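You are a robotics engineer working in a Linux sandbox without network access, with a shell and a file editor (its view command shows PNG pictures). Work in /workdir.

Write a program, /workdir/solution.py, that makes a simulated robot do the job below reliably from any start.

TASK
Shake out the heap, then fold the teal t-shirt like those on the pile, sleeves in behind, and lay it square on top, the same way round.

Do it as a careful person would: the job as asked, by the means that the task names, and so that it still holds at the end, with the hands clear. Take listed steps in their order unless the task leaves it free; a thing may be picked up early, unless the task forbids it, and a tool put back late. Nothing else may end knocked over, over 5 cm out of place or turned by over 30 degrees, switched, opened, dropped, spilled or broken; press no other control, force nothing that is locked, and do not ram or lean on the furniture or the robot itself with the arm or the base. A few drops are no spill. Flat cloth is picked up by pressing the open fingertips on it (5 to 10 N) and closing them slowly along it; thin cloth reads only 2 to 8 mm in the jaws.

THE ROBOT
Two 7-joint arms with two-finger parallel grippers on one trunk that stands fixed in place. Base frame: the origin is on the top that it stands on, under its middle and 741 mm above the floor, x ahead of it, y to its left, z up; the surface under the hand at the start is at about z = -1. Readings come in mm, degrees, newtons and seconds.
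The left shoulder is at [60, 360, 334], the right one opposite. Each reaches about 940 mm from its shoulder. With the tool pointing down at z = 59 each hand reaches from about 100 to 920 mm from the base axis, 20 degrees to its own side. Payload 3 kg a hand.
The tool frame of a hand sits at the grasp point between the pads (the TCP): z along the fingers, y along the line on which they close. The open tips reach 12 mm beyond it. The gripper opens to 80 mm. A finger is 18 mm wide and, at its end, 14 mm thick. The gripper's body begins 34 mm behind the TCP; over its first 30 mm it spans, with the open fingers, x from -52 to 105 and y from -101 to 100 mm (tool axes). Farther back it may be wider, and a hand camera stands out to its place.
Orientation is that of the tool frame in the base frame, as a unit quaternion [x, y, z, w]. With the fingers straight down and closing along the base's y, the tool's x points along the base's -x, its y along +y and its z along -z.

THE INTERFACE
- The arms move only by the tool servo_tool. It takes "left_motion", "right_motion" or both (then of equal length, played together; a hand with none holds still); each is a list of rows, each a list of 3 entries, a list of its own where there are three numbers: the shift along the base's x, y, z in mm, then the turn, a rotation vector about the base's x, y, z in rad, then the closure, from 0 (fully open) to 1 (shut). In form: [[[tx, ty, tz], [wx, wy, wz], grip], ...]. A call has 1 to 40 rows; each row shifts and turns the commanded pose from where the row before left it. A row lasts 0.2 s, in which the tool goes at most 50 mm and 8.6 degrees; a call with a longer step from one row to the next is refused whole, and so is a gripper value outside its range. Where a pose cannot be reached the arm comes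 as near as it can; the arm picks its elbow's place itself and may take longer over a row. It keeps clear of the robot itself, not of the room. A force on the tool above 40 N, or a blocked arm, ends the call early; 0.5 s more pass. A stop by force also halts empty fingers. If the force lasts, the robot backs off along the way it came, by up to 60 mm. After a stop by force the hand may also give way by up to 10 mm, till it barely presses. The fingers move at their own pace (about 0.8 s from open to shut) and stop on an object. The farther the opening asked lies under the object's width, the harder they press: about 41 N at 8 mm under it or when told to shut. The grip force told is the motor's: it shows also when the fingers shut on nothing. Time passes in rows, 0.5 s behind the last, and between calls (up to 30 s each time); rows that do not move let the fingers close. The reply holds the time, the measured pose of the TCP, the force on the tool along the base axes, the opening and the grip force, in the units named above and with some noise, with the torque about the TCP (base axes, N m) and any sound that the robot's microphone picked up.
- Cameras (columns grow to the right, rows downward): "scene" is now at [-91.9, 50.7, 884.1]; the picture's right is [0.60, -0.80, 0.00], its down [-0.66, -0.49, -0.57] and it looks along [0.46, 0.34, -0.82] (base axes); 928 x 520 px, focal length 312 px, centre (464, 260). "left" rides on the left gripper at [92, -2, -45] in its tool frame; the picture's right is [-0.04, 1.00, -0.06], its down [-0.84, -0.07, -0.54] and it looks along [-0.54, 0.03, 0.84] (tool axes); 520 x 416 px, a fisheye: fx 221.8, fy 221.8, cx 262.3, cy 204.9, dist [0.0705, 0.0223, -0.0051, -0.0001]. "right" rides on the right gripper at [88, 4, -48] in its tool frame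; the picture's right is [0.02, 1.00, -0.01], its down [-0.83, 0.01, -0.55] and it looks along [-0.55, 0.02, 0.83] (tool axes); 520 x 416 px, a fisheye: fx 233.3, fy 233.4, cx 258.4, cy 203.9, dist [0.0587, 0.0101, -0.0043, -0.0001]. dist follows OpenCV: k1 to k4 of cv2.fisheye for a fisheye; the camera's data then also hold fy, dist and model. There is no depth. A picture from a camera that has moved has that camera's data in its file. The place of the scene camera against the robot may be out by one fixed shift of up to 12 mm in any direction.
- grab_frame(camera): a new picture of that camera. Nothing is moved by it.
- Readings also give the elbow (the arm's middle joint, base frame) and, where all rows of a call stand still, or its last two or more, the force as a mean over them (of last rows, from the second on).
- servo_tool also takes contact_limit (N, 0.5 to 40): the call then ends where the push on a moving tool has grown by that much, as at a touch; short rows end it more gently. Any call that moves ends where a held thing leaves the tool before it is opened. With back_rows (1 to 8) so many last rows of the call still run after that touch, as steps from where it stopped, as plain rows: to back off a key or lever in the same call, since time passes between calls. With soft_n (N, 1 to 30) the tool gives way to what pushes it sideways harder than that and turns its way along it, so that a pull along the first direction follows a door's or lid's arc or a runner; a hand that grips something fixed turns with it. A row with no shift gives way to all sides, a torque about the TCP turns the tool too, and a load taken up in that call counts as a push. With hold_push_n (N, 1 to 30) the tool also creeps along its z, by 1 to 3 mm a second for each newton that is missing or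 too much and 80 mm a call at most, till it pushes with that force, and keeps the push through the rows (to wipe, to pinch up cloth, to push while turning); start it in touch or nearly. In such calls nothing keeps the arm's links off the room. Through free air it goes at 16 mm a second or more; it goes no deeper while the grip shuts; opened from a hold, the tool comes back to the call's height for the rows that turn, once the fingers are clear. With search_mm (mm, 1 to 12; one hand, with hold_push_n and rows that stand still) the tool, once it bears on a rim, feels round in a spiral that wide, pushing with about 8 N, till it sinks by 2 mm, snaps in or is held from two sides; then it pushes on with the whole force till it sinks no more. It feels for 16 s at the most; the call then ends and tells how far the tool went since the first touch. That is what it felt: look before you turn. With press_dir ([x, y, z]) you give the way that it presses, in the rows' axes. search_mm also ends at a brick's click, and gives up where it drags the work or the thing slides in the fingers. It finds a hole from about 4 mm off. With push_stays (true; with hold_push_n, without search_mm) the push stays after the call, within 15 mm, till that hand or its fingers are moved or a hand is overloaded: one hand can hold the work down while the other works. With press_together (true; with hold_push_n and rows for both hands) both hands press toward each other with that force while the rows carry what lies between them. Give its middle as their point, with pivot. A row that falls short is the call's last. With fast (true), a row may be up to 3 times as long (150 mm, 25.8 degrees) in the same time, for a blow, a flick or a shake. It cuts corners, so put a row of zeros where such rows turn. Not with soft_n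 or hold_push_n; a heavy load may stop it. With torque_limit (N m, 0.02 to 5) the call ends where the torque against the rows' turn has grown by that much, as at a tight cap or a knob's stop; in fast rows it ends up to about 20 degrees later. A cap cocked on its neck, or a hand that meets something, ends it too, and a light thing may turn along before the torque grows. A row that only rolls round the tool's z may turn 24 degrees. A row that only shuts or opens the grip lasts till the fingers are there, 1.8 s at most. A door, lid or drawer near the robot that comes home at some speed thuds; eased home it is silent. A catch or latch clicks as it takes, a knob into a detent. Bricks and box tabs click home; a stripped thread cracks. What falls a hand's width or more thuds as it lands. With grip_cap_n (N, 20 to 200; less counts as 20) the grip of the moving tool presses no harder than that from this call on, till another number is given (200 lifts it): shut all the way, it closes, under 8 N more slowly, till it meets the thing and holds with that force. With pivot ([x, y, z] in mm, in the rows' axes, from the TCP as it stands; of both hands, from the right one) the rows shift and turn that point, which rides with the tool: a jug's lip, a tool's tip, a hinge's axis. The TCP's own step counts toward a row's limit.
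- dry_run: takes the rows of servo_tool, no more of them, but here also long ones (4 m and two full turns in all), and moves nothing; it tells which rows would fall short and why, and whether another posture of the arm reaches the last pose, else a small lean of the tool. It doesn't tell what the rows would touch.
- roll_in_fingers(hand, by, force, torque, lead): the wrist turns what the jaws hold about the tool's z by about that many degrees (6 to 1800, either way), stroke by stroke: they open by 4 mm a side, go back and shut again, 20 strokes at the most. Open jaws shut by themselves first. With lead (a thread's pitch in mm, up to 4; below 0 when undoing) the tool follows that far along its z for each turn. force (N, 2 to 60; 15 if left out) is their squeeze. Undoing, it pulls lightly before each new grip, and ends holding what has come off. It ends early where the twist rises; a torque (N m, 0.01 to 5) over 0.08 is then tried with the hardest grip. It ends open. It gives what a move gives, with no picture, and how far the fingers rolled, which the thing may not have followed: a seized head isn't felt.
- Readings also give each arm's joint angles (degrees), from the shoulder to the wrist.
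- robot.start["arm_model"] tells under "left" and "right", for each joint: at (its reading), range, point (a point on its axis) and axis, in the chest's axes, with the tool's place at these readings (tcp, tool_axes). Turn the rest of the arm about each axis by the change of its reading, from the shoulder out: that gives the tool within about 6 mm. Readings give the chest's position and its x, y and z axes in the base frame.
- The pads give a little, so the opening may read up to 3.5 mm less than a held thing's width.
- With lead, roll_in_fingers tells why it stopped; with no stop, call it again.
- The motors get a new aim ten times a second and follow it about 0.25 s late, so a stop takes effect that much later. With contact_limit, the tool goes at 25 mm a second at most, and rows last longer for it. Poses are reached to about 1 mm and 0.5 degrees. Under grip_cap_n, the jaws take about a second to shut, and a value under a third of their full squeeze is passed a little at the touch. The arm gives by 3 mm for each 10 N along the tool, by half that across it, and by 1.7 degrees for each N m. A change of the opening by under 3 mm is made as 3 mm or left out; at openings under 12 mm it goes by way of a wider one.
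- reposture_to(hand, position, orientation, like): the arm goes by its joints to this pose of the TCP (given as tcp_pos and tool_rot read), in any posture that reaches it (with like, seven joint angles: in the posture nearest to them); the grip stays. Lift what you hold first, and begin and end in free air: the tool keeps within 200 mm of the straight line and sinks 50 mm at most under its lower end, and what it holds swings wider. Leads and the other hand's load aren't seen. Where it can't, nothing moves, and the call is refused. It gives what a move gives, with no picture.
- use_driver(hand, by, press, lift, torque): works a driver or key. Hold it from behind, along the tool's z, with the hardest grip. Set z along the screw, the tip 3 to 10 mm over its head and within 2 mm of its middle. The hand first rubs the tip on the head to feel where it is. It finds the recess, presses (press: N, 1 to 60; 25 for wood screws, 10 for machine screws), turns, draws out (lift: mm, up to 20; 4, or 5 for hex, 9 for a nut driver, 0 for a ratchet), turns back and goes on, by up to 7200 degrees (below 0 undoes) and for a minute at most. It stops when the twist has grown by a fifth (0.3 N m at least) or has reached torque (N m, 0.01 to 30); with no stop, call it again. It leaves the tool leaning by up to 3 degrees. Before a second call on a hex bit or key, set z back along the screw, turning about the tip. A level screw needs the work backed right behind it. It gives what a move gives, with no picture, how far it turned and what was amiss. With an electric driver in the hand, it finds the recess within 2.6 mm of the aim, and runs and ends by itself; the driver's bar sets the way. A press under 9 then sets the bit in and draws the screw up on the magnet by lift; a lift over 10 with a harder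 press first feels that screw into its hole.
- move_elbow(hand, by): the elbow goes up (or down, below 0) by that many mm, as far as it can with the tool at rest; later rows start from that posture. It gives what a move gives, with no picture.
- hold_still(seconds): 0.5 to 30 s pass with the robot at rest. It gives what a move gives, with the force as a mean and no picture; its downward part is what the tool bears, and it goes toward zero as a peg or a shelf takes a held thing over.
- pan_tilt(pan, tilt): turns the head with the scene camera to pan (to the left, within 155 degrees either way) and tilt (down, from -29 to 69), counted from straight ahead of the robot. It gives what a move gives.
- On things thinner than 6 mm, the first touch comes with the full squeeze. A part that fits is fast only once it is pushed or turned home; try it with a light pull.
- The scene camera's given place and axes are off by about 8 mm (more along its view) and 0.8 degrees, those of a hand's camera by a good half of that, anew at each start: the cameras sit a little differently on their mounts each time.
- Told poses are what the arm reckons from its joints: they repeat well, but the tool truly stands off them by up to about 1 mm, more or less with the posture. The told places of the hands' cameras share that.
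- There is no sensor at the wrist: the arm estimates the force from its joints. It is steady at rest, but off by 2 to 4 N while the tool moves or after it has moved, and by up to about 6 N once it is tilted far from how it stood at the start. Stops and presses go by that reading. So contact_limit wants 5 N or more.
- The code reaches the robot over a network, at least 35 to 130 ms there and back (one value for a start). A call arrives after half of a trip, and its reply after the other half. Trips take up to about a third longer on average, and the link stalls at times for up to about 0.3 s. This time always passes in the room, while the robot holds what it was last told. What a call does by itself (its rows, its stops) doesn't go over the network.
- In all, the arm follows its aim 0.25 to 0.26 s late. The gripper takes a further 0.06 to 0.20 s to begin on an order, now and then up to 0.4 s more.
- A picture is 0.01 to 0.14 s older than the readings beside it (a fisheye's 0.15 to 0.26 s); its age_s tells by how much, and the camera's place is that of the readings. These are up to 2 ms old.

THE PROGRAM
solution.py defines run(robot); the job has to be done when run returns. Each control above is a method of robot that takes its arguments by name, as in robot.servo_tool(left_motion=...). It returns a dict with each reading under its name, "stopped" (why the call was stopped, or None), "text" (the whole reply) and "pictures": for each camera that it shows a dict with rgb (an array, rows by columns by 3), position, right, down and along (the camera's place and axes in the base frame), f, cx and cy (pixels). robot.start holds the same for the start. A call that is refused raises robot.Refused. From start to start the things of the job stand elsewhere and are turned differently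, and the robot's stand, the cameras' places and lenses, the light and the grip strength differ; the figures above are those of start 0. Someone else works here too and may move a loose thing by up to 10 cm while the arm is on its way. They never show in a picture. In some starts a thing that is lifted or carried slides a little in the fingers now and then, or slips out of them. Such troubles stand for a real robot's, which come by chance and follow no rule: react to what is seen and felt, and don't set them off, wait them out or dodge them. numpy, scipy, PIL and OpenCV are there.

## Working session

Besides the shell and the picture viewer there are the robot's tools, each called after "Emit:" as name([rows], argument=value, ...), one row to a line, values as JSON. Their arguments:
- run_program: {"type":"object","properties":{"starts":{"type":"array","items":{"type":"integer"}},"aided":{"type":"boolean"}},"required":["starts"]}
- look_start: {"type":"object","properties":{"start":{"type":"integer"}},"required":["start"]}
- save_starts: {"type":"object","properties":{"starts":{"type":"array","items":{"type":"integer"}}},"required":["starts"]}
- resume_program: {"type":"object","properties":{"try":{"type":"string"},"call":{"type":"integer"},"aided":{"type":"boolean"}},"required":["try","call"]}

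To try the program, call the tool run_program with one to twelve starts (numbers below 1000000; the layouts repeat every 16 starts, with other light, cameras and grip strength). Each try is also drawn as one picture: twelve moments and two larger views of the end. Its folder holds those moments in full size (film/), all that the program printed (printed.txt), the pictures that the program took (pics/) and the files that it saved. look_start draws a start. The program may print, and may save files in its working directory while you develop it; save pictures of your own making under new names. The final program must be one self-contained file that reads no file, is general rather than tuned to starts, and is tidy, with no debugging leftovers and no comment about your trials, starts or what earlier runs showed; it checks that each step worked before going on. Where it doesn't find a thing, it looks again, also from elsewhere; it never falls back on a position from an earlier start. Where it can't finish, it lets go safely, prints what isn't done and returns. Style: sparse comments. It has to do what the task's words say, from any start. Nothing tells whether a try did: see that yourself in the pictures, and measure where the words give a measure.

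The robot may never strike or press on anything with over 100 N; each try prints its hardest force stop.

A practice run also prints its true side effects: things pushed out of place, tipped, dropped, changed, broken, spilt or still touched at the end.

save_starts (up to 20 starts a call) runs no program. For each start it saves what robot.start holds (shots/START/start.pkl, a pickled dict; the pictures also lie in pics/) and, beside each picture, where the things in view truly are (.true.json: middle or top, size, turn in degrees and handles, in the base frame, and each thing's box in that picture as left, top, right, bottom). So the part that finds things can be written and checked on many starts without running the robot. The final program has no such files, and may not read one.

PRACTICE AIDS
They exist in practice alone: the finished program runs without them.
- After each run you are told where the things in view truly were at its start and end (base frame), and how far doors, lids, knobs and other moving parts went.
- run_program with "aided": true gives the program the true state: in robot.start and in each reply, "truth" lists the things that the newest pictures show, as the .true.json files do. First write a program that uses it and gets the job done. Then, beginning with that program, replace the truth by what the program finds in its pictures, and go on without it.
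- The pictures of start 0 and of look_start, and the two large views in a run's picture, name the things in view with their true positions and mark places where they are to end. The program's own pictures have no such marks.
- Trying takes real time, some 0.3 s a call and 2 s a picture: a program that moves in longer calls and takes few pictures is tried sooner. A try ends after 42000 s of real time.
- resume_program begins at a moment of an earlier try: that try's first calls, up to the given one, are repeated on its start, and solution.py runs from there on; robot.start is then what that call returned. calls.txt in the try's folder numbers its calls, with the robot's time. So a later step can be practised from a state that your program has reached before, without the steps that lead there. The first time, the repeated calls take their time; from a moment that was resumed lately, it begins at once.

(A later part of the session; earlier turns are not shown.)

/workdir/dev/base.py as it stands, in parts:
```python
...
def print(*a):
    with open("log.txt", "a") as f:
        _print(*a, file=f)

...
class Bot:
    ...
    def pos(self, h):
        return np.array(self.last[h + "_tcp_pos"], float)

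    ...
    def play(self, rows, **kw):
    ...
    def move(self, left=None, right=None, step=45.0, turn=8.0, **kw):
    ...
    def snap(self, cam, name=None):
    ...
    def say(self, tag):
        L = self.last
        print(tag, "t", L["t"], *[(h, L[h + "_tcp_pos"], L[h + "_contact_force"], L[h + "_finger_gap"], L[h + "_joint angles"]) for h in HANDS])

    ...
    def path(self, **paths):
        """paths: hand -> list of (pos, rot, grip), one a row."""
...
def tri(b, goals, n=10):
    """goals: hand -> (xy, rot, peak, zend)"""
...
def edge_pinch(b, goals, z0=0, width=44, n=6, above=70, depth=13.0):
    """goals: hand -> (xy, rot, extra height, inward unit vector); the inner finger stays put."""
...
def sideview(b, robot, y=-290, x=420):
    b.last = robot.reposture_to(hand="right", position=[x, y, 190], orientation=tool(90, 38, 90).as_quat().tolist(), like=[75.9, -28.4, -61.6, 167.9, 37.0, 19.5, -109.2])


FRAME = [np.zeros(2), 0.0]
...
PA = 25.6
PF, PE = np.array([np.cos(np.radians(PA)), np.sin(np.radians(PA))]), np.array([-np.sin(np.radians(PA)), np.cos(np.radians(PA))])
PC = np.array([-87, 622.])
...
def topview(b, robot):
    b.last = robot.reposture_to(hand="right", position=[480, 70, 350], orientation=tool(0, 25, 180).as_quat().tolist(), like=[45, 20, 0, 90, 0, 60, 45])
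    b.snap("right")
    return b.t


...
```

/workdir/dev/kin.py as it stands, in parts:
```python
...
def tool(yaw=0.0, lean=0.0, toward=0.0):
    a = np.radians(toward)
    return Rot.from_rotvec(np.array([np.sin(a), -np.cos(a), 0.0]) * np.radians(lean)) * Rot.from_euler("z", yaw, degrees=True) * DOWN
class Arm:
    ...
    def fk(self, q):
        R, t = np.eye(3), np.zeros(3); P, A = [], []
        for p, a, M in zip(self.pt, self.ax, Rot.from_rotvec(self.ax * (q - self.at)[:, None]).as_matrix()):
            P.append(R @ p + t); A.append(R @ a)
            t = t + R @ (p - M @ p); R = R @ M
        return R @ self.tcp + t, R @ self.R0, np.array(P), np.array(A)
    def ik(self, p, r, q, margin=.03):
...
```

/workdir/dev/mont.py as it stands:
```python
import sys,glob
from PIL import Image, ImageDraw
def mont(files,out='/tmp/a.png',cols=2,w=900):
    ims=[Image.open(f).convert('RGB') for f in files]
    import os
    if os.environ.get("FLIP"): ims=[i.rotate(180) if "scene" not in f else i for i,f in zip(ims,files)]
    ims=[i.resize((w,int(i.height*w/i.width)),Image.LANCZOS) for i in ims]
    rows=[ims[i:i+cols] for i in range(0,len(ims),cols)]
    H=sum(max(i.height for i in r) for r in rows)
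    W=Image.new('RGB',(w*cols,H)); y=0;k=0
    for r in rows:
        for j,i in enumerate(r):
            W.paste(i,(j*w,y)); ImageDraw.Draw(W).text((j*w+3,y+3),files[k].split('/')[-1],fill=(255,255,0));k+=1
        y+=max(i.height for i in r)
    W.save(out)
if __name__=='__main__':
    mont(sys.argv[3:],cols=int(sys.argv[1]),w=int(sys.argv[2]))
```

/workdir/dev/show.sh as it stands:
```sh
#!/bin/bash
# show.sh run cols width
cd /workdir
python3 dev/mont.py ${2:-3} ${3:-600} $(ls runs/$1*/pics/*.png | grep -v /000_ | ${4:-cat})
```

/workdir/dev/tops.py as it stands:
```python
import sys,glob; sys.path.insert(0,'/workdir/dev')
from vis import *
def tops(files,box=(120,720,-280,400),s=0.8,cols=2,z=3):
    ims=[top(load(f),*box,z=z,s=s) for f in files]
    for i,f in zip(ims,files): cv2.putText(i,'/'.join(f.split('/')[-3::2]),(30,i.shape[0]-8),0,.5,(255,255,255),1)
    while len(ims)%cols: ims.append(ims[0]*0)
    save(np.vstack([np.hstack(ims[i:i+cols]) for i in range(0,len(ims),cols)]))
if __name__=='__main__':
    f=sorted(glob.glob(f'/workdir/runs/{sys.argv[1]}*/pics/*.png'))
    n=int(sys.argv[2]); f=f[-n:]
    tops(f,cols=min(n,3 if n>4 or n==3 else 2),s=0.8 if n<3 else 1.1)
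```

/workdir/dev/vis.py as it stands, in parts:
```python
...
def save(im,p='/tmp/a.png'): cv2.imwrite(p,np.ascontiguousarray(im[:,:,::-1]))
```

View /tmp/a.png

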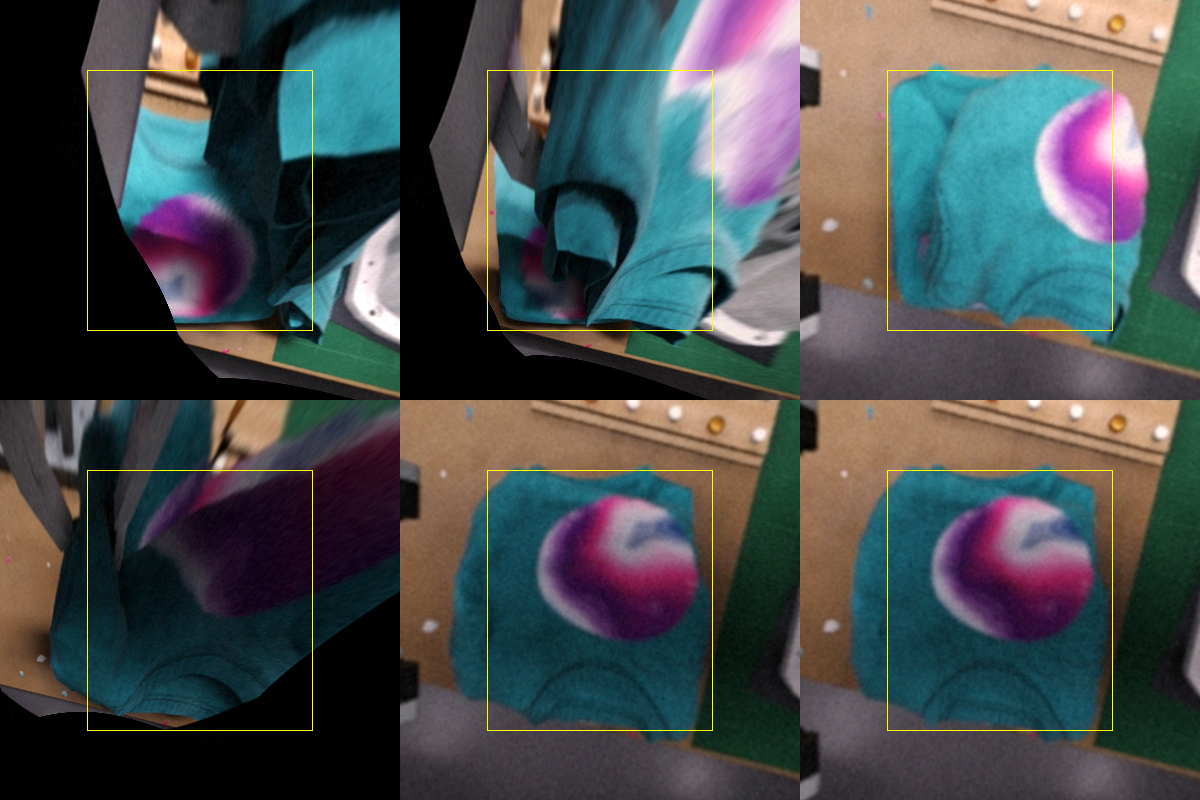

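```bash
cd /workdir && cat dev/e24.py dev/e26.py; for r in 029 030 031 032; do echo == $r; grep -h truth runs/${r}_start0/log.txt runs/${r}_start0/printed.txt 2>/dev/null| tail -n 3 | cut -c1-420; done; python3 - <<'E'
import sys,glob; sys.path.insert(0,'dev')
from tops import *
f=[sorted(glob.glob(f'runs/{r}*/pics/*right.png'))[-1] for r in ('018','029','030','031')]
tops(f,box=(100,620,-260,340),s=0.9)
E
```

```text
A = np.radians(3.0)
EU, EV = np.array([-np.sin(A), np.cos(A)]), -np.array([np.cos(A), np.sin(A)])
def P(u, v):
    return (np.array([418, 36]) + u * EU + v * EV).tolist()


def run(robot):
    import time
    t0 = time.time()
    b = Bot(robot)
    b.move(left=([260, 150, 110],))
    b.last = robot.reposture_to(hand="left", position=[400, 400, 350], orientation=tool(0, 20, 180).as_quat().tolist(), like=[0, -20, 0, 140, 0, 80, 0])
    b.move(right=([350, -160, 200], tool(20, 15, 200)))
    edge_pinch(b, {"right": ([348, -160], tool(20, 15, 200), 2.5, [-.34, .94])})
    tri(b, {"right": (P(8, 82), tool(-10, 5, 170), 80, 32)})
    b.move(right=(None, None, .6))
    b.move(right=(b.pos("right") + [0, 35, 6],), step=20)
    b.move(right=(b.pos("right") + [0, 0, 90],))
    view(b)
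    print(time.time() - t0)

def lay(b, robot):
    a = np.radians(25.6)
    e = np.array([-np.sin(a), np.cos(a)])
    C = np.array([-87, 622.]) - 15 * np.array([np.cos(a), np.sin(a)])
    RL = tool(25.6)
    def go(*pts):
        b.path(left=[([*(C + s * e), 36 + z], RL, None) for s, z in pts])
        b.say("go")
    for p in ([430, 150, 300], [440, 360, 300], [330, 560, 300], [170, 650, 300], [0, 630, 300]):
        b.move(left=(p, RL), step=35)
    b.say("carry")
    b.move(left=([*(C - 70 * e), 250], RL), step=25)
    b.last = robot.hold_still(seconds=1)
    b.snap("left")
    go((-70, 185), (-60, 165), (-40, 155), (-15, 145), (10, 128))
    b.snap("left")
    go((35, 105), (52, 80), (60, 55), (62, 28))
    b.snap("left")
    b.move(left=(None, None, .3))
    go((72, 42), (85, 70), (85, 120))
    b.move(left=([-40, 700, 220], tool(90, 30, 270)))
    b.snap("left")
    b.move(left=([230, 680, 330], tool(60)))
    b.move(left=([420, 450, 330], tool(20)))
    b.snap("scene")


def run(robot):
    import time
    t0 = time.time()
    b = Bot(robot)
    RL = tool(3, 8, 93)
    b.last = robot.reposture_to(hand="right", position=[420, -290, 190], orientation=tool(90, 38, 90).as_quat().tolist(), like=[75.9, -28.4, -61.6, 167.9, 37.0, 19.5, -109.2])
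    b.last = robot.reposture_to(hand="left", position=[300, -20, 160], orientation=RL.as_quat().tolist(), like=[50, 0, 0, 150, 0, 30, 50])
    w = 74
    g0 = 1 - w / 80
    b.move(left=([297, -25, 80], RL, g0))
    b.move(left=([297, -25, 36], RL, g0), step=20)
    b.move(left=([297, -25, 12], RL, g0), step=3, contact_limit=6)
    b.say("low")
    b.snap("left")
    b.play({"left": [[[0, 0, .5], [0, 0, 0], float(g)] for g in np.linspace(g0, 1, 9)[1:]] + [[[0, 0, 0], [0, 0, 0], 1]]})
    b.say("pinch")
    b.path(left=[([297, y, z], None, None) for y, z in ((-23, 50), (-11, 85), (11, 120), (36, 145))])
    b.move(left=([400, 40, 250], tool(3)), step=25)
    b.say("up")
    b.snap("right")
    b.move(left=([400, 40, 250], tool(73)))
    b.snap("right")
    b.move(left=([400, 40, 250], tool(23)))
    lay(b, robot)
    print(time.time() - t0)
== 029
   truth None {'corners': [[301.0, -196.0, 7.0], [537.0, -101.0, 161.0], [524.0, 213.0, 168.0], [259.0, 252.0, 1.0]], 'top_z': 178.0, 'own_corners': [[524.0, 213.0, 168.0], [537.0, -101.0, 161.0], [296.0, -187.0, 5.0], [265.0, 260.0, 6.0]], 'lies_open': 0.75, 'neck': [211.0, 35.0, 1.0]}
   truth None {'corners': [[299.0, -198.0, 6.0], [424.0, -126.0, 5.0], [405.0, 198.0, 0.0], [270.0, 268.0, 12.0]], 'top_z': 37.0, 'own_corners': [[264.0, 196.0, 27.0], [277.0, -116.0, 20.0], [296.0, -188.0, 5.0], [265.0, 261.0, 6.0]], 'lies_open': 0.52, 'neck': [211.0, 35.0, 1.0]}
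   truth None {'corners': [[298.0, -197.0, 6.0], [425.0, -126.0, 4.0], [405.0, 198.0, 0.0], [270.0, 267.0, 12.0]], 'top_z': 20.0, 'own_corners': [[226.0, 191.0, 17.0], [245.0, -109.0, 20.0], [295.0, -187.0, 5.0], [265.0, 261.0, 6.0]], 'lies_open': 0.53, 'neck': [211.0, 35.0, 1.0]}
== 030
   truth None {'corners': [[227.0, -56.0, 14.0], [428.0, -42.0, 24.0], [405.0, 198.0, 0.0], [270.0, 267.0, 12.0]], 'top_z': 40.0, 'own_corners': [[226.0, 191.0, 17.0], [241.0, -26.0, 8.0], [311.0, 9.0, 27.0], [265.0, 261.0, 6.0]], 'lies_open': 0.4, 'neck': [211.0, 35.0, 1.0]}
== 031
   truth None {'corners': [[226.0, -59.0, 8.0], [429.0, -45.0, 20.0], [420.0, 115.0, 12.0], [206.0, 110.0, 5.0]], 'top_z': 42.0, 'own_corners': [[223.0, 96.0, 9.0], [241.0, -26.0, 7.0], [311.0, 3.0, 23.0], [282.0, -23.0, 33.0]], 'lies_open': 0.26, 'neck': [211.0, 35.0, 1.0]}
== 032
   truth 6 {'name': 'teal t-shirt', 'centre': [-98.0, 651.0, 54.0], 'corners': [[-187.0, 658.0, 54.0], [-180.0, 557.0, 36.0], [5.0, 630.0, 63.0], [-21.0, 708.0, 50.0]], 'top_z': 105.0, 'own_corners': [[-166.0, 573.0, 50.0], [-180.0, 651.0, 53.0], [-112.0, 683.0, 53.0], [-141.0, 670.0, 80.0]], 'lies_open': 0.16, 'neck': [-167.0, 573.0, 60.0]}
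   truth 7 {'name': 'teal t-shirt', 'centre': [-99.0, 651.0, 55.0], 'corners': [[-189.0, 666.0, 59.0], [-160.0, 548.0, 44.0], [6.0, 629.0, 60.0], [-21.0, 708.0, 51.0]], 'top_z': 104.0, 'own_corners': [[-165.0, 571.0, 45.0], [-184.0, 654.0, 44.0], [-122.0, 703.0, 51.0], [-155.0, 733.0, 10.0]], 'lies_open': 0.18, 'neck': [-166.0, 567.0, 57.0]}
   truth 8 {'name': 'teal t-shirt', 'centre': [-99.0, 651.0, 55.0], 'corners': [[-189.0, 666.0, 59.0], [-160.0, 548.0, 44.0], [6.0, 629.0, 60.0], [-21.0, 708.0, 51.0]], 'top_z': 104.0, 'own_corners': [[-165.0, 571.0, 45.0], [-184.0, 654.0, 44.0], [-122.0, 703.0, 51.0], [-155.0, 733.0, 10.0]], 'lies_open': 0.18, 'neck': [-166.0, 567.0, 57.0]}
```

View /tmp/a.png

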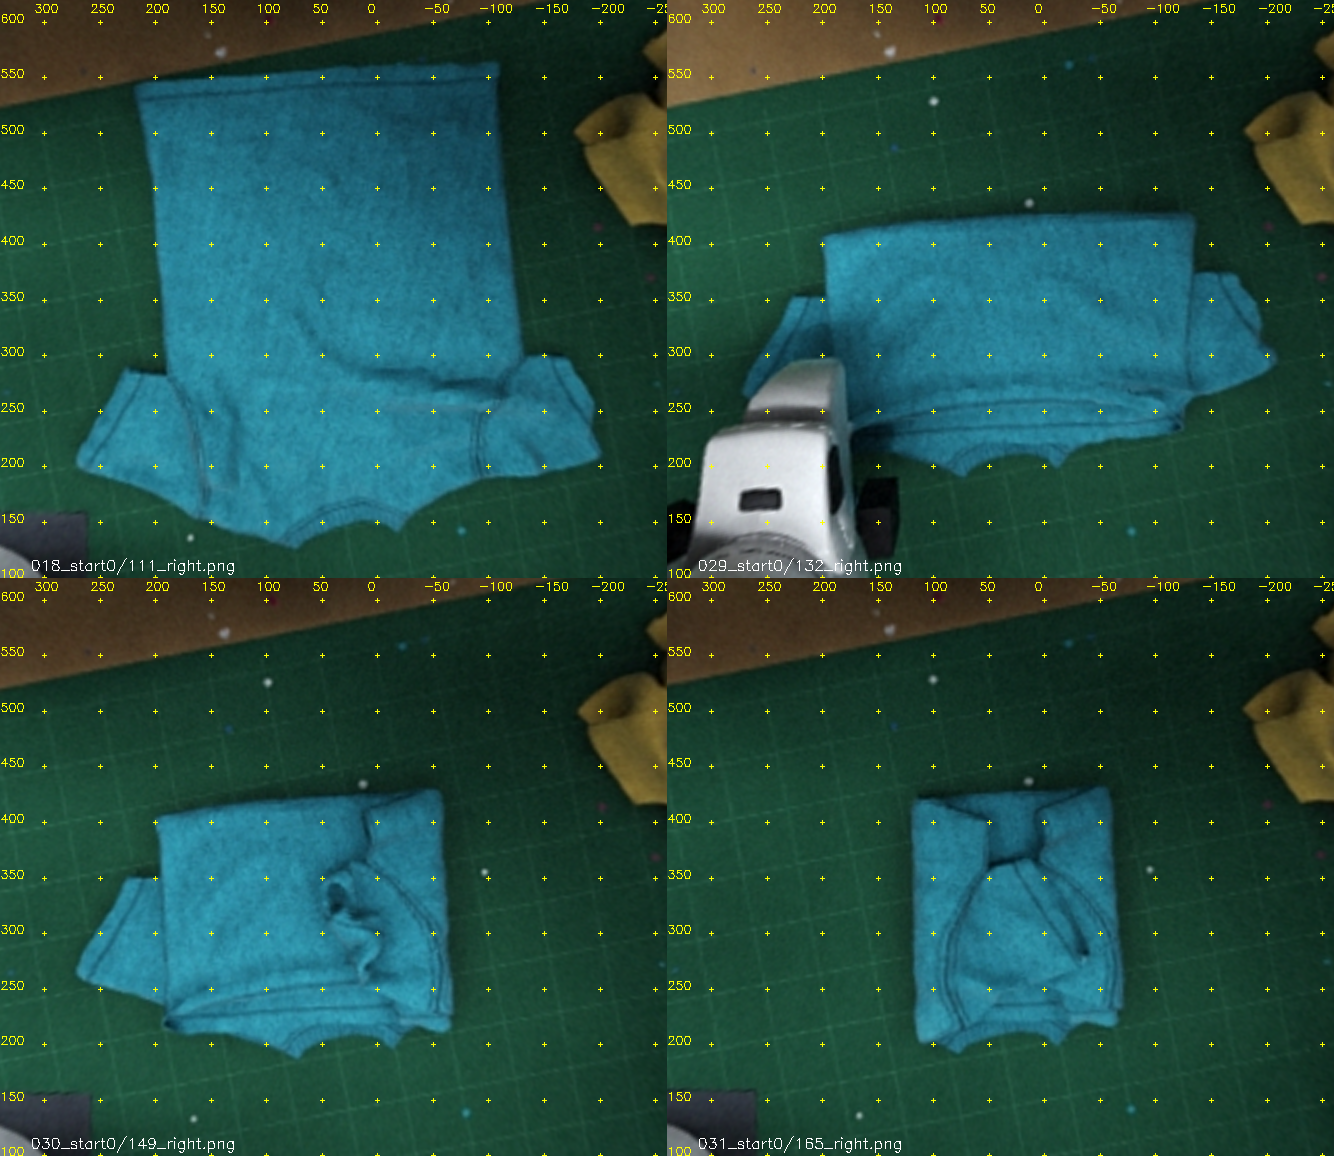

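```bash
cd /workdir && cat > /tmp/k1.py <<'E'
import sys; sys.path.insert(0,'dev')
from kin import *
a=Arm(s,'left')
for yaw in (3,-177):
  print('yaw',yaw)
  for x in (300,350,400,450):
    for y in (120,170,220,270):
        h=np.degrees(np.arctan2(y-360,x-60))
        q=a.ik(np.array([x,y,120]),tool(yaw),np.radians([-h,10,0,150,0,30,-h+yaw]))
        for k in (.25,.5,.75,1):
            if q is not None: q=a.ik(np.array([x,y,120-76*k]),tool(yaw,38*k,273),q)
        if q is None:
            q=a.ik(np.array([x,y,44]),tool(yaw,38,273),np.radians([-h-30,30,0,160,-60,10,-h+yaw]))
        print(x,y,None if q is None else (np.degrees(q).round().tolist(), a.fk(q)[2][[3,4,6]].round().tolist()))
E
python3 /tmp/k1.py
```

```text
yaw 3
300 120 ([68.0, 13.0, -26.0, 161.0, 123.0, 37.0, -74.0], [[148.0, 243.0, 626.0], [273.0, 179.0, 259.0], [297.0, 182.0, 123.0]])
300 170 ([-3.0, 11.0, 32.0, 163.0, 116.0, 29.0, -84.0], [[193.0, 323.0, 630.0], [288.0, 228.0, 261.0], [297.0, 231.0, 123.0]])
300 220 ([-78.0, -31.0, 107.0, 170.0, 113.0, 64.0, -72.0], [[99.0, 165.0, 593.0], [269.0, 280.0, 259.0], [297.0, 282.0, 123.0]])
300 270 ([-85.0, 46.0, 41.0, 170.0, -76.0, 2.0, 33.0], [[137.0, 624.0, 510.0], [218.0, 431.0, 177.0], [297.0, 332.0, 123.0]])
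350 120 ([30.0, 15.0, 4.0, 154.0, 113.0, 31.0, -73.0], [[195.0, 274.0, 619.0], [322.0, 180.0, 259.0], [347.0, 182.0, 123.0]])
350 170 ([43.0, 13.0, -16.0, 158.0, 108.0, 37.0, -74.0], [[184.0, 275.0, 624.0], [322.0, 230.0, 259.0], [347.0, 232.0, 123.0]])
350 220 ([53.0, 13.0, -34.0, 161.0, 101.0, 43.0, -75.0], [[182.0, 277.0, 626.0], [324.0, 279.0, 259.0], [347.0, 282.0, 123.0]])
350 270 ([-16.0, 11.0, 22.0, 162.0, 88.0, 33.0, -78.0], [[200.0, 368.0, 629.0], [328.0, 329.0, 260.0], [347.0, 332.0, 123.0]])
400 120 ([7.0, 20.0, 23.0, 147.0, 103.0, 25.0, -70.0], [[234.0, 307.0, 605.0], [366.0, 181.0, 258.0], [397.0, 182.0, 123.0]])
400 170 ([14.0, 16.0, 8.0, 151.0, 99.0, 32.0, -70.0], [[220.0, 307.0, 614.0], [367.0, 231.0, 258.0], [397.0, 232.0, 123.0]])
400 220 ([18.0, 15.0, -3.0, 154.0, 93.0, 37.0, -71.0], [[215.0, 316.0, 618.0], [368.0, 280.0, 258.0], [397.0, 282.0, 123.0]])
400 270 ([17.0, 14.0, -11.0, 155.0, 86.0, 40.0, -72.0], [[215.0, 330.0, 620.0], [370.0, 330.0, 259.0], [397.0, 332.0, 123.0]])
450 120 ([-11.0, 27.0, 38.0, 141.0, 89.0, 18.0, -63.0], [[270.0, 349.0, 584.0], [406.0, 184.0, 255.0], [447.0, 182.0, 123.0]])
450 170 ([-5.0, 22.0, 24.0, 144.0, 87.0, 27.0, -64.0], [[250.0, 341.0, 599.0], [408.0, 233.0, 256.0], [447.0, 232.0, 123.0]])
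450 220 ([-2.0, 19.0, 15.0, 146.0, 83.0, 32.0, -65.0], [[241.0, 347.0, 605.0], [409.0, 283.0, 256.0], [447.0, 282.0, 123.0]])
450 270 ([-4.0, 18.0, 8.0, 148.0, 77.0, 36.0, -66.0], [[238.0, 360.0, 608.0], [411.0, 332.0, 257.0], [447.0, 332.0, 123.0]])
yaw -177
300 120 ([-44.0, 58.0, 63.0, 171.0, 21.0, -31.0, -195.0], [[317.0, 508.0, 472.0], [210.0, 225.0, 221.0], [297.0, 182.0, 123.0]])
300 170 ([-35.0, 38.0, 32.0, 172.0, -42.0, -29.0, -148.0], [[291.0, 468.0, 539.0], [217.0, 330.0, 178.0], [297.0, 231.0, 123.0]])
300 220 ([-50.0, 38.0, 30.0, 172.0, -59.0, -21.0, -146.0], [[251.0, 526.0, 541.0], [219.0, 382.0, 177.0], [297.0, 281.0, 123.0]])
300 270 ([-85.0, 46.0, 41.0, 170.0, -76.0, 2.0, -147.0], [[137.0, 624.0, 510.0], [218.0, 431.0, 178.0], [297.0, 331.0, 123.0]])
350 120 ([-47.0, 57.0, 68.0, 163.0, 35.0, -23.0, -207.0], [[309.0, 514.0, 479.0], [267.0, 211.0, 232.0], [347.0, 181.0, 123.0]])
350 170 ([-57.0, 51.0, 67.0, 167.0, 29.0, -16.0, -207.0], [[269.0, 544.0, 505.0], [267.0, 261.0, 232.0], [347.0, 231.0, 123.0]])
350 220 ([112.0, -46.0, -115.0, 170.0, 21.0, -9.0, -207.0], [[224.0, 565.0, 529.0], [267.0, 311.0, 232.0], [347.0, 281.0, 123.0]])
350 270 ([101.0, -41.0, -116.0, 171.0, 12.0, -0.0, -207.0], [[177.0, 577.0, 548.0], [267.0, 362.0, 232.0], [347.0, 332.0, 123.0]])
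400 120 ([-45.0, 52.0, 66.0, 156.0, 37.0, -14.0, -207.0], [[305.0, 495.0, 503.0], [317.0, 211.0, 232.0], [397.0, 181.0, 123.0]])
400 170 ([-54.0, 48.0, 65.0, 160.0, 31.0, -9.0, -207.0], [[272.0, 525.0, 520.0], [317.0, 261.0, 232.0], [397.0, 231.0, 123.0]])
400 220 ([-64.0, 44.0, 64.0, 162.0, 24.0, -2.0, -207.0], [[236.0, 547.0, 535.0], [317.0, 311.0, 232.0], [397.0, 281.0, 123.0]])
400 270 ([-73.0, 41.0, 63.0, 163.0, 16.0, 4.0, -207.0], [[199.0, 565.0, 547.0], [317.0, 361.0, 232.0], [397.0, 332.0, 123.0]])
450 120 ([-40.0, 48.0, 62.0, 148.0, 38.0, -5.0, -207.0], [[305.0, 473.0, 518.0], [367.0, 211.0, 232.0], [447.0, 181.0, 123.0]])
450 170 ([-49.0, 45.0, 61.0, 152.0, 32.0, -1.0, -207.0], [[280.0, 503.0, 529.0], [367.0, 261.0, 232.0], [447.0, 231.0, 123.0]])
450 220 ([-58.0, 43.0, 61.0, 154.0, 26.0, 4.0, -207.0], [[251.0, 528.0, 538.0], [367.0, 311.0, 232.0], [447.0, 281.0, 123.0]])
450 270 ([-66.0, 41.0, 60.0, 154.0, 19.0, 9.0, -207.0], [[222.0, 549.0, 545.0], [367.0, 361.0, 232.0], [447.0, 331.0, 123.0]])
```

```bash
cd /workdir && cat > dev/e45.py <<'E'

A = np.radians(3.0)
EU, EV = np.array([-np.sin(A), np.cos(A)]), -np.array([np.cos(A), np.sin(A)])
def P(u, v):
    return (np.array([418, 36]) + u * EU + v * EV).tolist()


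def folds(b, robot):
    b.move(left=([260, 150, 110],))
    b.last = robot.reposture_to(hand="left", position=[400, 400, 350], orientation=tool(0, 20, 180).as_quat().tolist(), like=[0, -20, 0, 140, 0, 80, 0])
    b.move(right=([420, -200, 300], tool(20)), left=([330, 260, 200], tool(-15, 15, 165)))
    edge_pinch(b, {"left": ([285, 240], tool(-15, 15, 165), 2.5, [-.26, -.97])})
    tri(b, {"left": (P(-20, 112), tool(15, 5, 195), 85, 32)})
    b.move(left=(None, None, .6))
    b.move(left=(b.pos("left") + [0, -35, 4],), step=20)
    b.move(left=(b.pos("left") + [0, 0, 90],))
    b.move(left=([380, 330, 300],), right=([330, -170, 200], tool(15, 15, 195)))
    edge_pinch(b, {"right": ([312, -174], tool(15, 15, 195), 2.5, [-.26, .97])})
    tri(b, {"right": (P(34, 118), tool(-10, 5, 170), 85, 36)})
    b.move(right=(None, None, .6))
    b.move(right=(b.pos("right") + [0, 35, 4],), step=20)
    b.move(right=(b.pos("right") + [0, 0, 90],))
    return topview(b, robot)


def run(robot):
    b = Bot(robot)
    t = folds(b, robot)
E
cat dev/base.py dev/e45.py > solution.py
```

```text
(no output)
```

Emit:
resume_program(try="029_start0", call=100, aided=true)

```text
start 0: the program ran to its end; ended at 188 s after 22 calls; force stops 1, the hardest at 50 N; side effects: none; picture: runs/052_start0/film.png
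truly, at the start (base frame, mm): teal t-shirt middle [365.0, 460.0, 31.0], its own corners (two of the hem, then the upper outer ends) [[289.0, 437.0, 0.0], [357.0, 462.0, 0.0], [436.0, 376.0, 0.0], [294.0, 522.0, 0.0]], the middle of its top edge [451.0, 458.0, 4.0], 21% lying open; centre cap middle [239.0, 645.0, 18.0], turned 101.0 degrees; clock movement middle [296.0, 733.0, 31.0], turned -79.0 degrees; hour hand middle [192.0, 622.0, 16.0], turned -169.0 degrees; hour marker middle [158.0, 558.0, 15.0], turned 101.0 degrees; dial nut middle [227.0, 704.0, 16.0], turned 101.0 degrees; quarter marker middle [150.0, 598.0, 15.0], turned 101.0 degrees; clock parts board middle [214.0, 671.0, 8.0], turned -79.0 degrees; yellow towel middle [488.0, -278.0, 23.0], its own corners [[384.0, -259.0, 21.0], [464.0, -347.0, 0.0], [582.0, -244.0, 0.0], [415.0, -225.0, 0.0]], 19% lying open; hour marker middle [143.0, 637.0, 15.0], turned 101.0 degrees; hour marker middle [117.0, 550.0, 15.0], turned 101.0 degrees
truly, at the end (base frame, mm): teal t-shirt middle [322.0, 43.0, 13.0], its own corners (two of the hem, then the upper outer ends) [[225.0, 95.0, 11.0], [244.0, -8.0, 15.0], [286.0, 90.0, 30.0], [303.0, -1.0, 17.0]], the middle of its top edge [211.0, 36.0, 1.0], 25% lying open; hour marker middle [158.0, 558.0, 15.0], turned 101.0 degrees; hour marker middle [117.0, 550.0, 15.0], turned 101.0 degrees; centre cap middle [239.0, 645.0, 18.0], turned 101.0 degrees
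```

```bash
cd /workdir; tail -n 3 runs/052*/log.txt | cut -c1-400; tail -n 3 runs/052*/calls.txt | cut -c1-200; python3 dev/tops.py 052 1
```

```text
pinch t 180.1 ('left', [379.6, 329.5, 300.5], [1.8, -1.1, -0.7], 31.7, [9.6, -36.9, -4.8, 157.1, -1.4, 64.2, 21.3]) ('right', [307.8, -155.3, 16.3], [-0.9, -1.1, 1.2], 3.4, [15.3, 17.7, 19.2, 158.3, -2.5, 19.0, 22.0])
tri t 182.8 ('left', [379.5, 329.6, 300.5], [1.8, -0.7, -0.4], 31.7, [9.6, -36.9, -4.8, 157.2, -1.4, 64.2, 21.3]) ('right', [298.3, 63.9, 36.2], [-0.5, -1.5, 1.2], 3.4, [38.6, 26.6, 18.6, 136.9, -11.0, 20.1, 75.9])
   truth 1 corners (226,-40,11)(429,-24,12)(418,127,11)(210,118,10) own (225,95,11)(244,-8,15)(286,90,30)(303,-1,17) neck (211,36,1) top 55 open 0.25
120 186.0 s servo_tool
121 188.2 s reposture_to
122 188.3 s grab_frame
```

View /tmp/a.png

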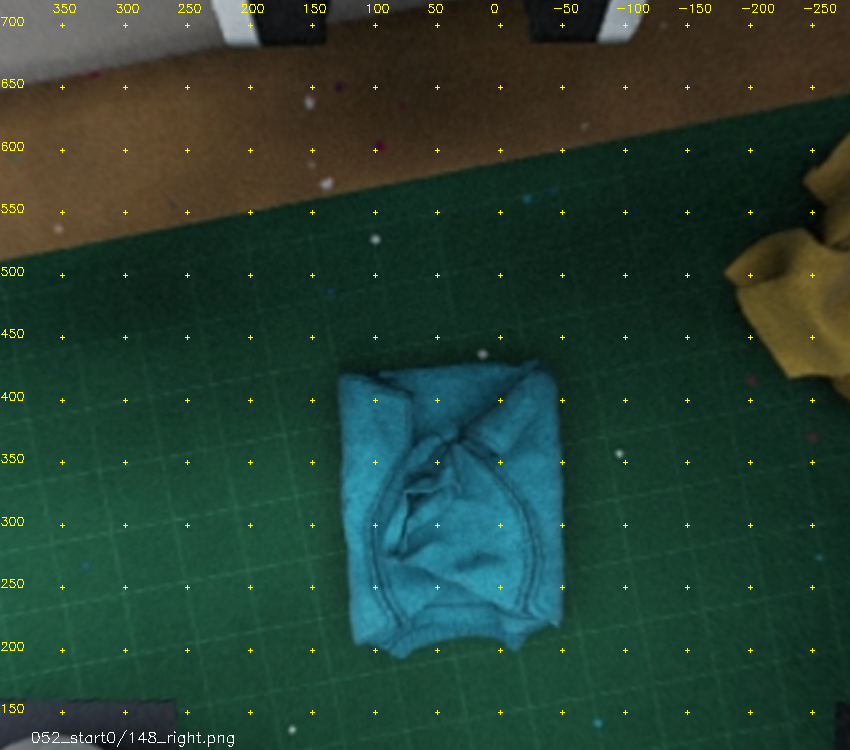

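```bash
cd /workdir && cat > dev/e46.py <<'E'

def lay(b, robot, t=0):
    FRAME[:] = PC, PA
    b.move(left=([400, 120, 300], tool(3)), step=30)
    b.say("up")
    b.last = robot.hold_still(seconds=1)
    b.snap("right")
    b.path(left=[([60 + 400 * np.cos(a), 360 + 400 * np.sin(a), 300], tool(yaw), None) for a, yaw in zip(np.radians(np.linspace(-35, 112, 28)), np.linspace(3, PA + 180, 28))])
    b.say("carry")
    def go(*pts):
        b.path(left=[([*(PC + t * PF + s * PE), 36 + z], tool(PA + 180, l, PA - 90), None) for s, z, l in pts])
        b.say("go")
    go((60, 250, 15), (0, 230, 35), (-30, 210, 45), (-50, 190, 55), (-62, 165, 60))
    b.last = robot.hold_still(seconds=1)
    b.snap("left")
    go((-62, 140, 60), (-62, 120, 60), (-52, 112, 60), (-33, 105, 60), (-8, 94, 58))
    b.snap("left")
    go((17, 78, 55), (32, 62, 52), (42, 50, 50), (47, 42, 48))
    b.snap("left")
    b.move(left=(b.pos("left") + [0, 0, 6], None, .55))
    go((70, 50, 46), (100, 55, 44), (125, 60, 42), (125, 110, 30))
    b.move(left=([-100, 690, 240], tool(115, 30, 295)))
    b.snap("left")


def run(robot):
    b = Bot(robot)
    RR = tool(183, 22, 183)
    RL = tool(3, 38, 273)
    b.last = robot.reposture_to(hand="left", position=[290, 230, 130], orientation=RL.as_quat().tolist(), like=[20, 12, 10, 160, 110, 35, -75])
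    b.last = robot.reposture_to(hand="right", position=[400, 110, 160], orientation=RR.as_quat().tolist(), like=[50, 20, 0, 110, 0, 60, -130])
    w = 44
    g0 = 1 - w / 80
    x, y = 390, 110
    b.move(right=([x, y, 80], RR, g0))
    b.move(right=([x, y, 40], RR, g0), step=20)
    b.move(right=([x, y, 17], RR, g0), step=5)
    b.play({"right": [[[0, 0, .3], [0, 0, 0], float(g)] for g in np.linspace(g0, 1, 6)[1:]] + [[[0, 0, 0], [0, 0, 0], 1]]})
    b.say("pinch")
    b.move(right=([x, y - 5, 95], tool(183, 45, 183)), step=20)
    b.snap("left")
    b.move(left=([290, 135, 70], RL, 0), step=25)
    b.move(left=([290, 130, 44], RL, 0), step=10)
    b.say("ready")
    b.snap("left")
    b.move(left=([293, 62, 44], RL, 0), step=10)
    b.say("under")
    b.snap("left")
    b.move(right=([x, y, 55],), step=15)
    b.move(right=(None, None, .4))
    b.move(right=([x + 60, y, 130],), step=25)
    b.snap("left")
    p = b.pos("left")
    b.path(left=[(p + np.array([0, 14, -14]) * min(g, .9), None, float(g)) for g in [*np.linspace(0, 1, 7)[1:], 1]])
    b.say("closed")
    b.snap("left")
    b.move(right=([480, -50, 250], tool(150, 20, 183)))
    sideview(b, robot)
    p = b.pos("left")
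    b.path(left=[([p[0] + x, p[1] - d, z], None, None) for x, d, z in ((0, 5, 60), (0, 18, 95), (0, 40, 130), (20, 60, 160), (60, 60, 200), (100, 60, 220))])
    b.last = robot.hold_still(seconds=1)
    b.say("up")
    b.snap("right")
    lay(b, robot)
E
cat dev/base.py dev/e46.py > solution.py
```

```text
(no output)
```

Emit:
resume_program(try="052_start0", call=121, aided=true)

```text
start 0: the program ran to its end; ended at 241 s after 39 calls; force stops 0; side effects: none; picture: runs/053_start0/film.png
truly, at the start (base frame, mm): teal t-shirt middle [365.0, 460.0, 31.0], its own corners (two of the hem, then the upper outer ends) [[289.0, 437.0, 0.0], [357.0, 462.0, 0.0], [436.0, 376.0, 0.0], [294.0, 522.0, 0.0]], the middle of its top edge [451.0, 458.0, 4.0], 21% lying open; centre cap middle [239.0, 645.0, 18.0], turned 101.0 degrees; clock movement middle [296.0, 733.0, 31.0], turned -79.0 degrees; hour hand middle [192.0, 622.0, 16.0], turned -169.0 degrees; hour marker middle [158.0, 558.0, 15.0], turned 101.0 degrees; dial nut middle [227.0, 704.0, 16.0], turned 101.0 degrees; quarter marker middle [150.0, 598.0, 15.0], turned 101.0 degrees; clock parts board middle [214.0, 671.0, 8.0], turned -79.0 degrees; yellow towel middle [488.0, -278.0, 23.0], its own corners [[384.0, -259.0, 21.0], [464.0, -347.0, 0.0], [582.0, -244.0, 0.0], [415.0, -225.0, 0.0]], 19% lying open; hour marker middle [143.0, 637.0, 15.0], turned 101.0 degrees; hour marker middle [117.0, 550.0, 15.0], turned 101.0 degrees
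truly, at the end (base frame, mm): teal t-shirt middle [261.0, 207.0, 21.0], its own corners (two of the hem, then the upper outer ends) [[215.0, 194.0, 34.0], [186.0, 240.0, 9.0], [206.0, 89.0, 4.0], [239.0, 185.0, 24.0]], the middle of its top edge [202.0, 286.0, 12.0], 22% lying open; yellow towel middle [488.0, -278.0, 23.0], its own corners [[384.0, -259.0, 21.0], [464.0, -347.0, 0.0], [582.0, -244.0, 0.0], [415.0, -225.0, 0.0]], 19% lying open
```

```bash
cd /workdir; cat runs/053*/log.txt | cut -c1-300; dev/show.sh 053 4 480 "tail -n 12"
```

```text
  stopped: stopped in row 3 (right hand): the held thing left the tool; the commanded pose is now the measured one
pinch t 203.0 ('left', [290.0, 230.0, 130.2], [2.2, -0.6, 0.7], 31.7, [95.2, -68.2, -83.1, 167.2, 107.5, -32.5, -98.9]) ('right', [391.3, 110.2, 21.4], [0.4, -0.6, 4.2], 17.1, [38.8, 41.2, 12.9, 107.8, 9.7, 47.0, -140.7])
   truth 1 corners (233,-20,5)(426,-10,21)(413,114,84)(242,144,13) own (262,118,16)(256,14,10)(291,82,72)(319,21,16) neck (234,71,1) top 112 open 0.20
ready t 207.4 ('left', [289.8, 129.7, 43.9], [2.0, 0.5, 0.0], 79.9, [155.1, -23.9, -122.7, 157.4, 130.8, 16.4, -100.8]) ('right', [389.7, 104.8, 94.5], [0.0, -0.5, 1.9], 7.0, [29.7, 43.9, 18.7, 94.1, 17.2, 78.2, -144.4])
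   truth 2 corners (233,-19,5)(427,-10,20)(413,114,84)(245,145,10) own (265,118,13)(256,15,10)(291,80,62)(319,21,16) neck (235,72,1) top 112 open 0.20
under t 210.0 ('left', [293.4, 67.0, 43.9], [1.2, 1.0, -0.8], 79.9, [163.5, -31.6, -124.8, 148.0, 147.1, 11.2, -114.1]) ('right', [389.7, 104.6, 94.4], [-0.4, -1.4, 1.7], 7.2, [29.7, 43.9, 18.8, 94.1, 17.2, 78.2, -144.5])
   truth 3 corners (238,-26,11)(430,-17,12)(413,114,84)(241,113,1) own (276,83,17)(258,14,8)(303,27,47)(329,19,15) neck (241,67,1) top 115 open 0.19
   truth 4 corners (238,-26,11)(436,-11,19)(419,133,21)(240,114,1) own (271,85,13)(257,14,7)(300,36,47)(329,19,16) neck (238,66,1) top 75 open 0.21
closed t 217.7 ('left', [293.2, 79.4, 32.5], [2.2, -0.1, -0.9], 10.6, [163.8, -32.7, -127.4, 148.6, 145.4, 12.4, -115.1]) ('right', [449.6, 110.7, 130.3], [0.1, 1.2, 2.3], 47.9, [4.0, 64.5, 55.9, 79.1, -15.6, 89.1, -124.9])
   truth 5 corners (234,-19,7)(437,-10,20)(413,138,16)(246,105,7) own (274,69,18)(258,17,11)(300,67,22)(330,21,18) neck (240,67,1) top 70 open 0.20
up t 228.0 ('left', [393.4, 19.8, 219.6], [0.2, -0.8, -2.1], 10.6, [141.7, -46.5, -89.1, 128.6, 133.5, -27.3, -99.6]) ('right', [419.9, -290.7, 190.0], [1.4, 2.2, -1.4], 47.9, [59.3, -30.0, -65.9, 161.9, 18.9, 34.9, -108.8])
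   truth 6 corners (319,23,116)(410,-42,110)(501,18,147)(440,106,114) own (374,9,205)(359,6,130)(400,7,209)(423,-17,153) neck (343,10,163) top 246 open 0.12
up t 229.4 ('left', [393.3, 46.5, 241.7], [1.9, -1.0, -0.8], 10.6, [143.8, -29.6, -98.1, 122.5, 163.0, -32.7, -125.0]) ('right', [419.8, -290.8, 190.0], [1.3, 1.9, -1.1], 47.9, [59.3, -30.0, -65.9, 161.9, 18.8, 34.9, -108.8])
   truth 7 corners (118,-689,137)(169,-777,127)(285,-767,169)(257,-655,143) own (163,-725,225)(150,-718,147)(185,-738,229)(199,-767,172) neck (135,-711,184) top 269 open 0.11
carry t 231.9 ('left', [393.2, 47.7, 241.5], [1.3, -1.0, -1.0], 10.6, [143.8, -29.0, -98.0, 122.7, 162.8, -32.7, -124.7]) ('right', [419.9, -290.7, 190.0], [1.2, 1.6, -1.2], 47.9, [59.3, -30.0, -65.9, 161.9, 18.9, 34.9, -108.8])
go t 233.2 ('left', [339.1, 114.2, 244.2], [1.9, -1.5, -0.4], 10.6, [117.3, -30.1, -76.4, 137.1, 163.7, -33.0, -143.2]) ('right', [419.8, -290.0, 189.8], [1.0, 1.8, 0.2], 47.9, [59.4, -30.0, -66.0, 161.9, 18.9, 34.8, -108.8])
   truth 8 corners (116,-596,135)(152,-702,132)(255,-704,178)(250,-592,149) own (146,-636,226)(138,-631,148)(164,-654,233)(173,-689,178) neck (126,-618,183) top 273 open 0.11
go t 236.7 ('left', [237.8, 229.4, 227.0], [1.7, -1.7, -0.6], 10.6, [75.7, -54.0, -32.0, 172.5, 142.6, -32.0, -149.9]) ('right', [419.8, -290.1, 189.8], [1.1, 0.7, -2.1], 47.9, [59.4, -30.0, -66.0, 161.9, 18.9, 34.8, -108.8])
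   truth 9 corners (95,-551,127)(186,-585,164)(219,-476,148)(124,-438,117) own (118,-485,202)(119,-478,135)(122,-507,216)(114,-543,169) neck (120,-460,162) top 260 open 0.11
go t 237.7 ('left', [238.3, 228.9, 227.1], [1.5, -1.7, -0.8], 10.6, [75.8, -53.9, -32.1, 172.4, 142.6, -31.9, -149.9]) ('right', [419.8, -290.2, 189.8], [1.2, 0.6, -2.2], 47.9, [59.4, -30.0, -66.0, 161.9, 18.9, 34.8, -108.8])
   truth 10 corners (96,-552,127)(187,-585,166)(220,-478,149)(122,-440,117) own (119,-487,202)(119,-480,135)(122,-508,216)(115,-544,168) neck (120,-461,162) top 261 open 0.11
go t 239.4 ('left', [235.9, 231.2, 231.6], [1.0, -2.1, -1.6], 35.6, [74.7, -55.2, -30.8, 172.5, 143.9, -32.9, -151.6]) ('right', [419.8, -290.1, 189.8], [1.4, 0.8, -2.0], 47.9, [59.4, -30.0, -66.0, 161.9, 18.9, 34.8, -108.8])
   truth 11 corners (23,-604,11)(162,-594,7)(245,-494,11)(74,-409,1) own (87,-516,34)(81,-462,9)(33,-607,4)(105,-534,24) neck (115,-427,12) top 73 open 0.22
```

View /tmp/a.png

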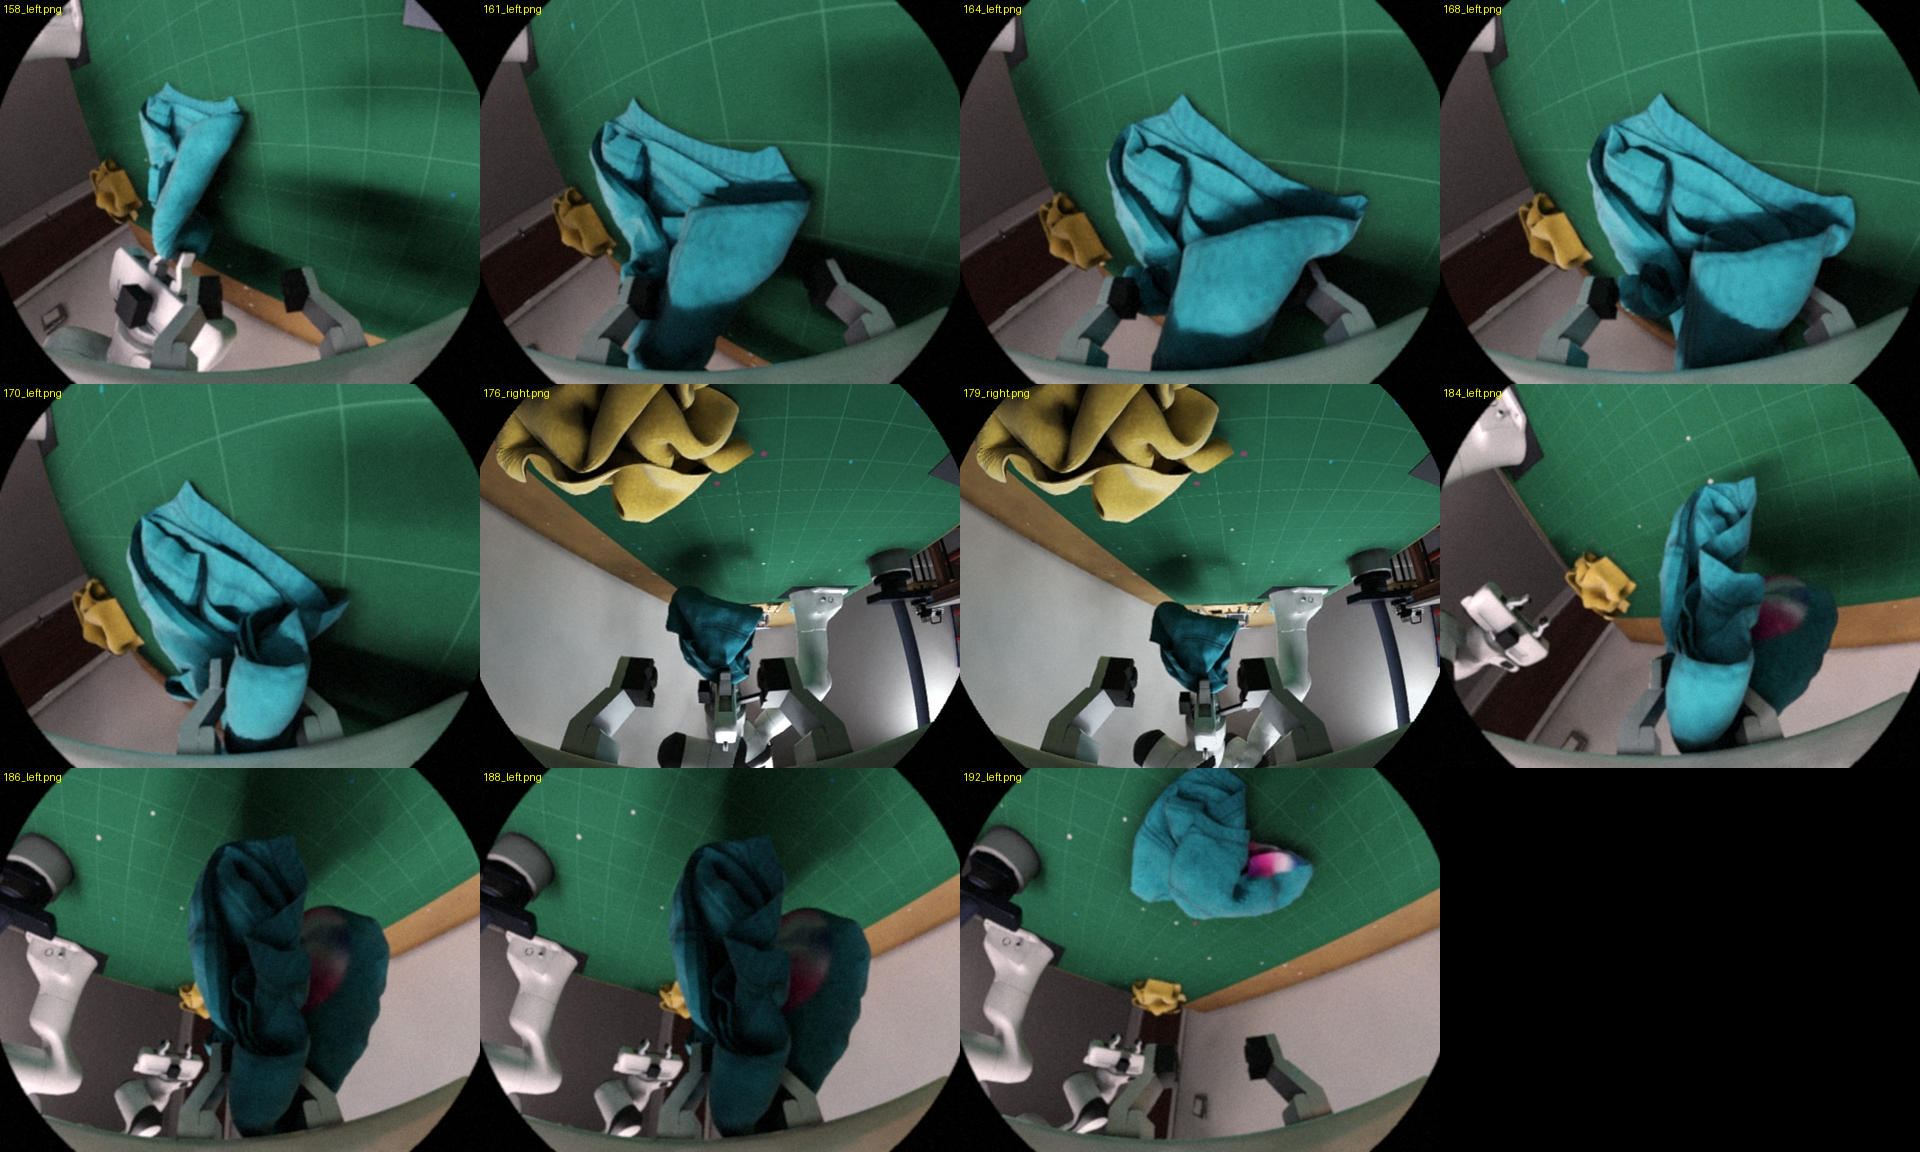

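```bash
cd /workdir && python3 - <<'E'
import sys,glob; sys.path.insert(0,'dev')
from PIL import Image, ImageDraw
W=Image.new('RGB',(1920,256*10))
for i,r in enumerate(range(19,29)):
    f=sorted(glob.glob(f'runs/{r:03d}*/pics/*.png'))
    f=[x for x in f if '/000_' not in x][-6:]
    for j,x in enumerate(f):
        W.paste(Image.open(x).convert('RGB').resize((320,256)),(320*j,256*i)); ImageDraw.Draw(W).text((320*j+3,256*i+3),x[5:8]+x[-14:],fill=(255,255,0))
W.crop((0,0,1920,1280)).save('/tmp/a.png');W.crop((0,1280,1920,2560)).save('/tmp/b.png')
E
```

```text
(no output)
```

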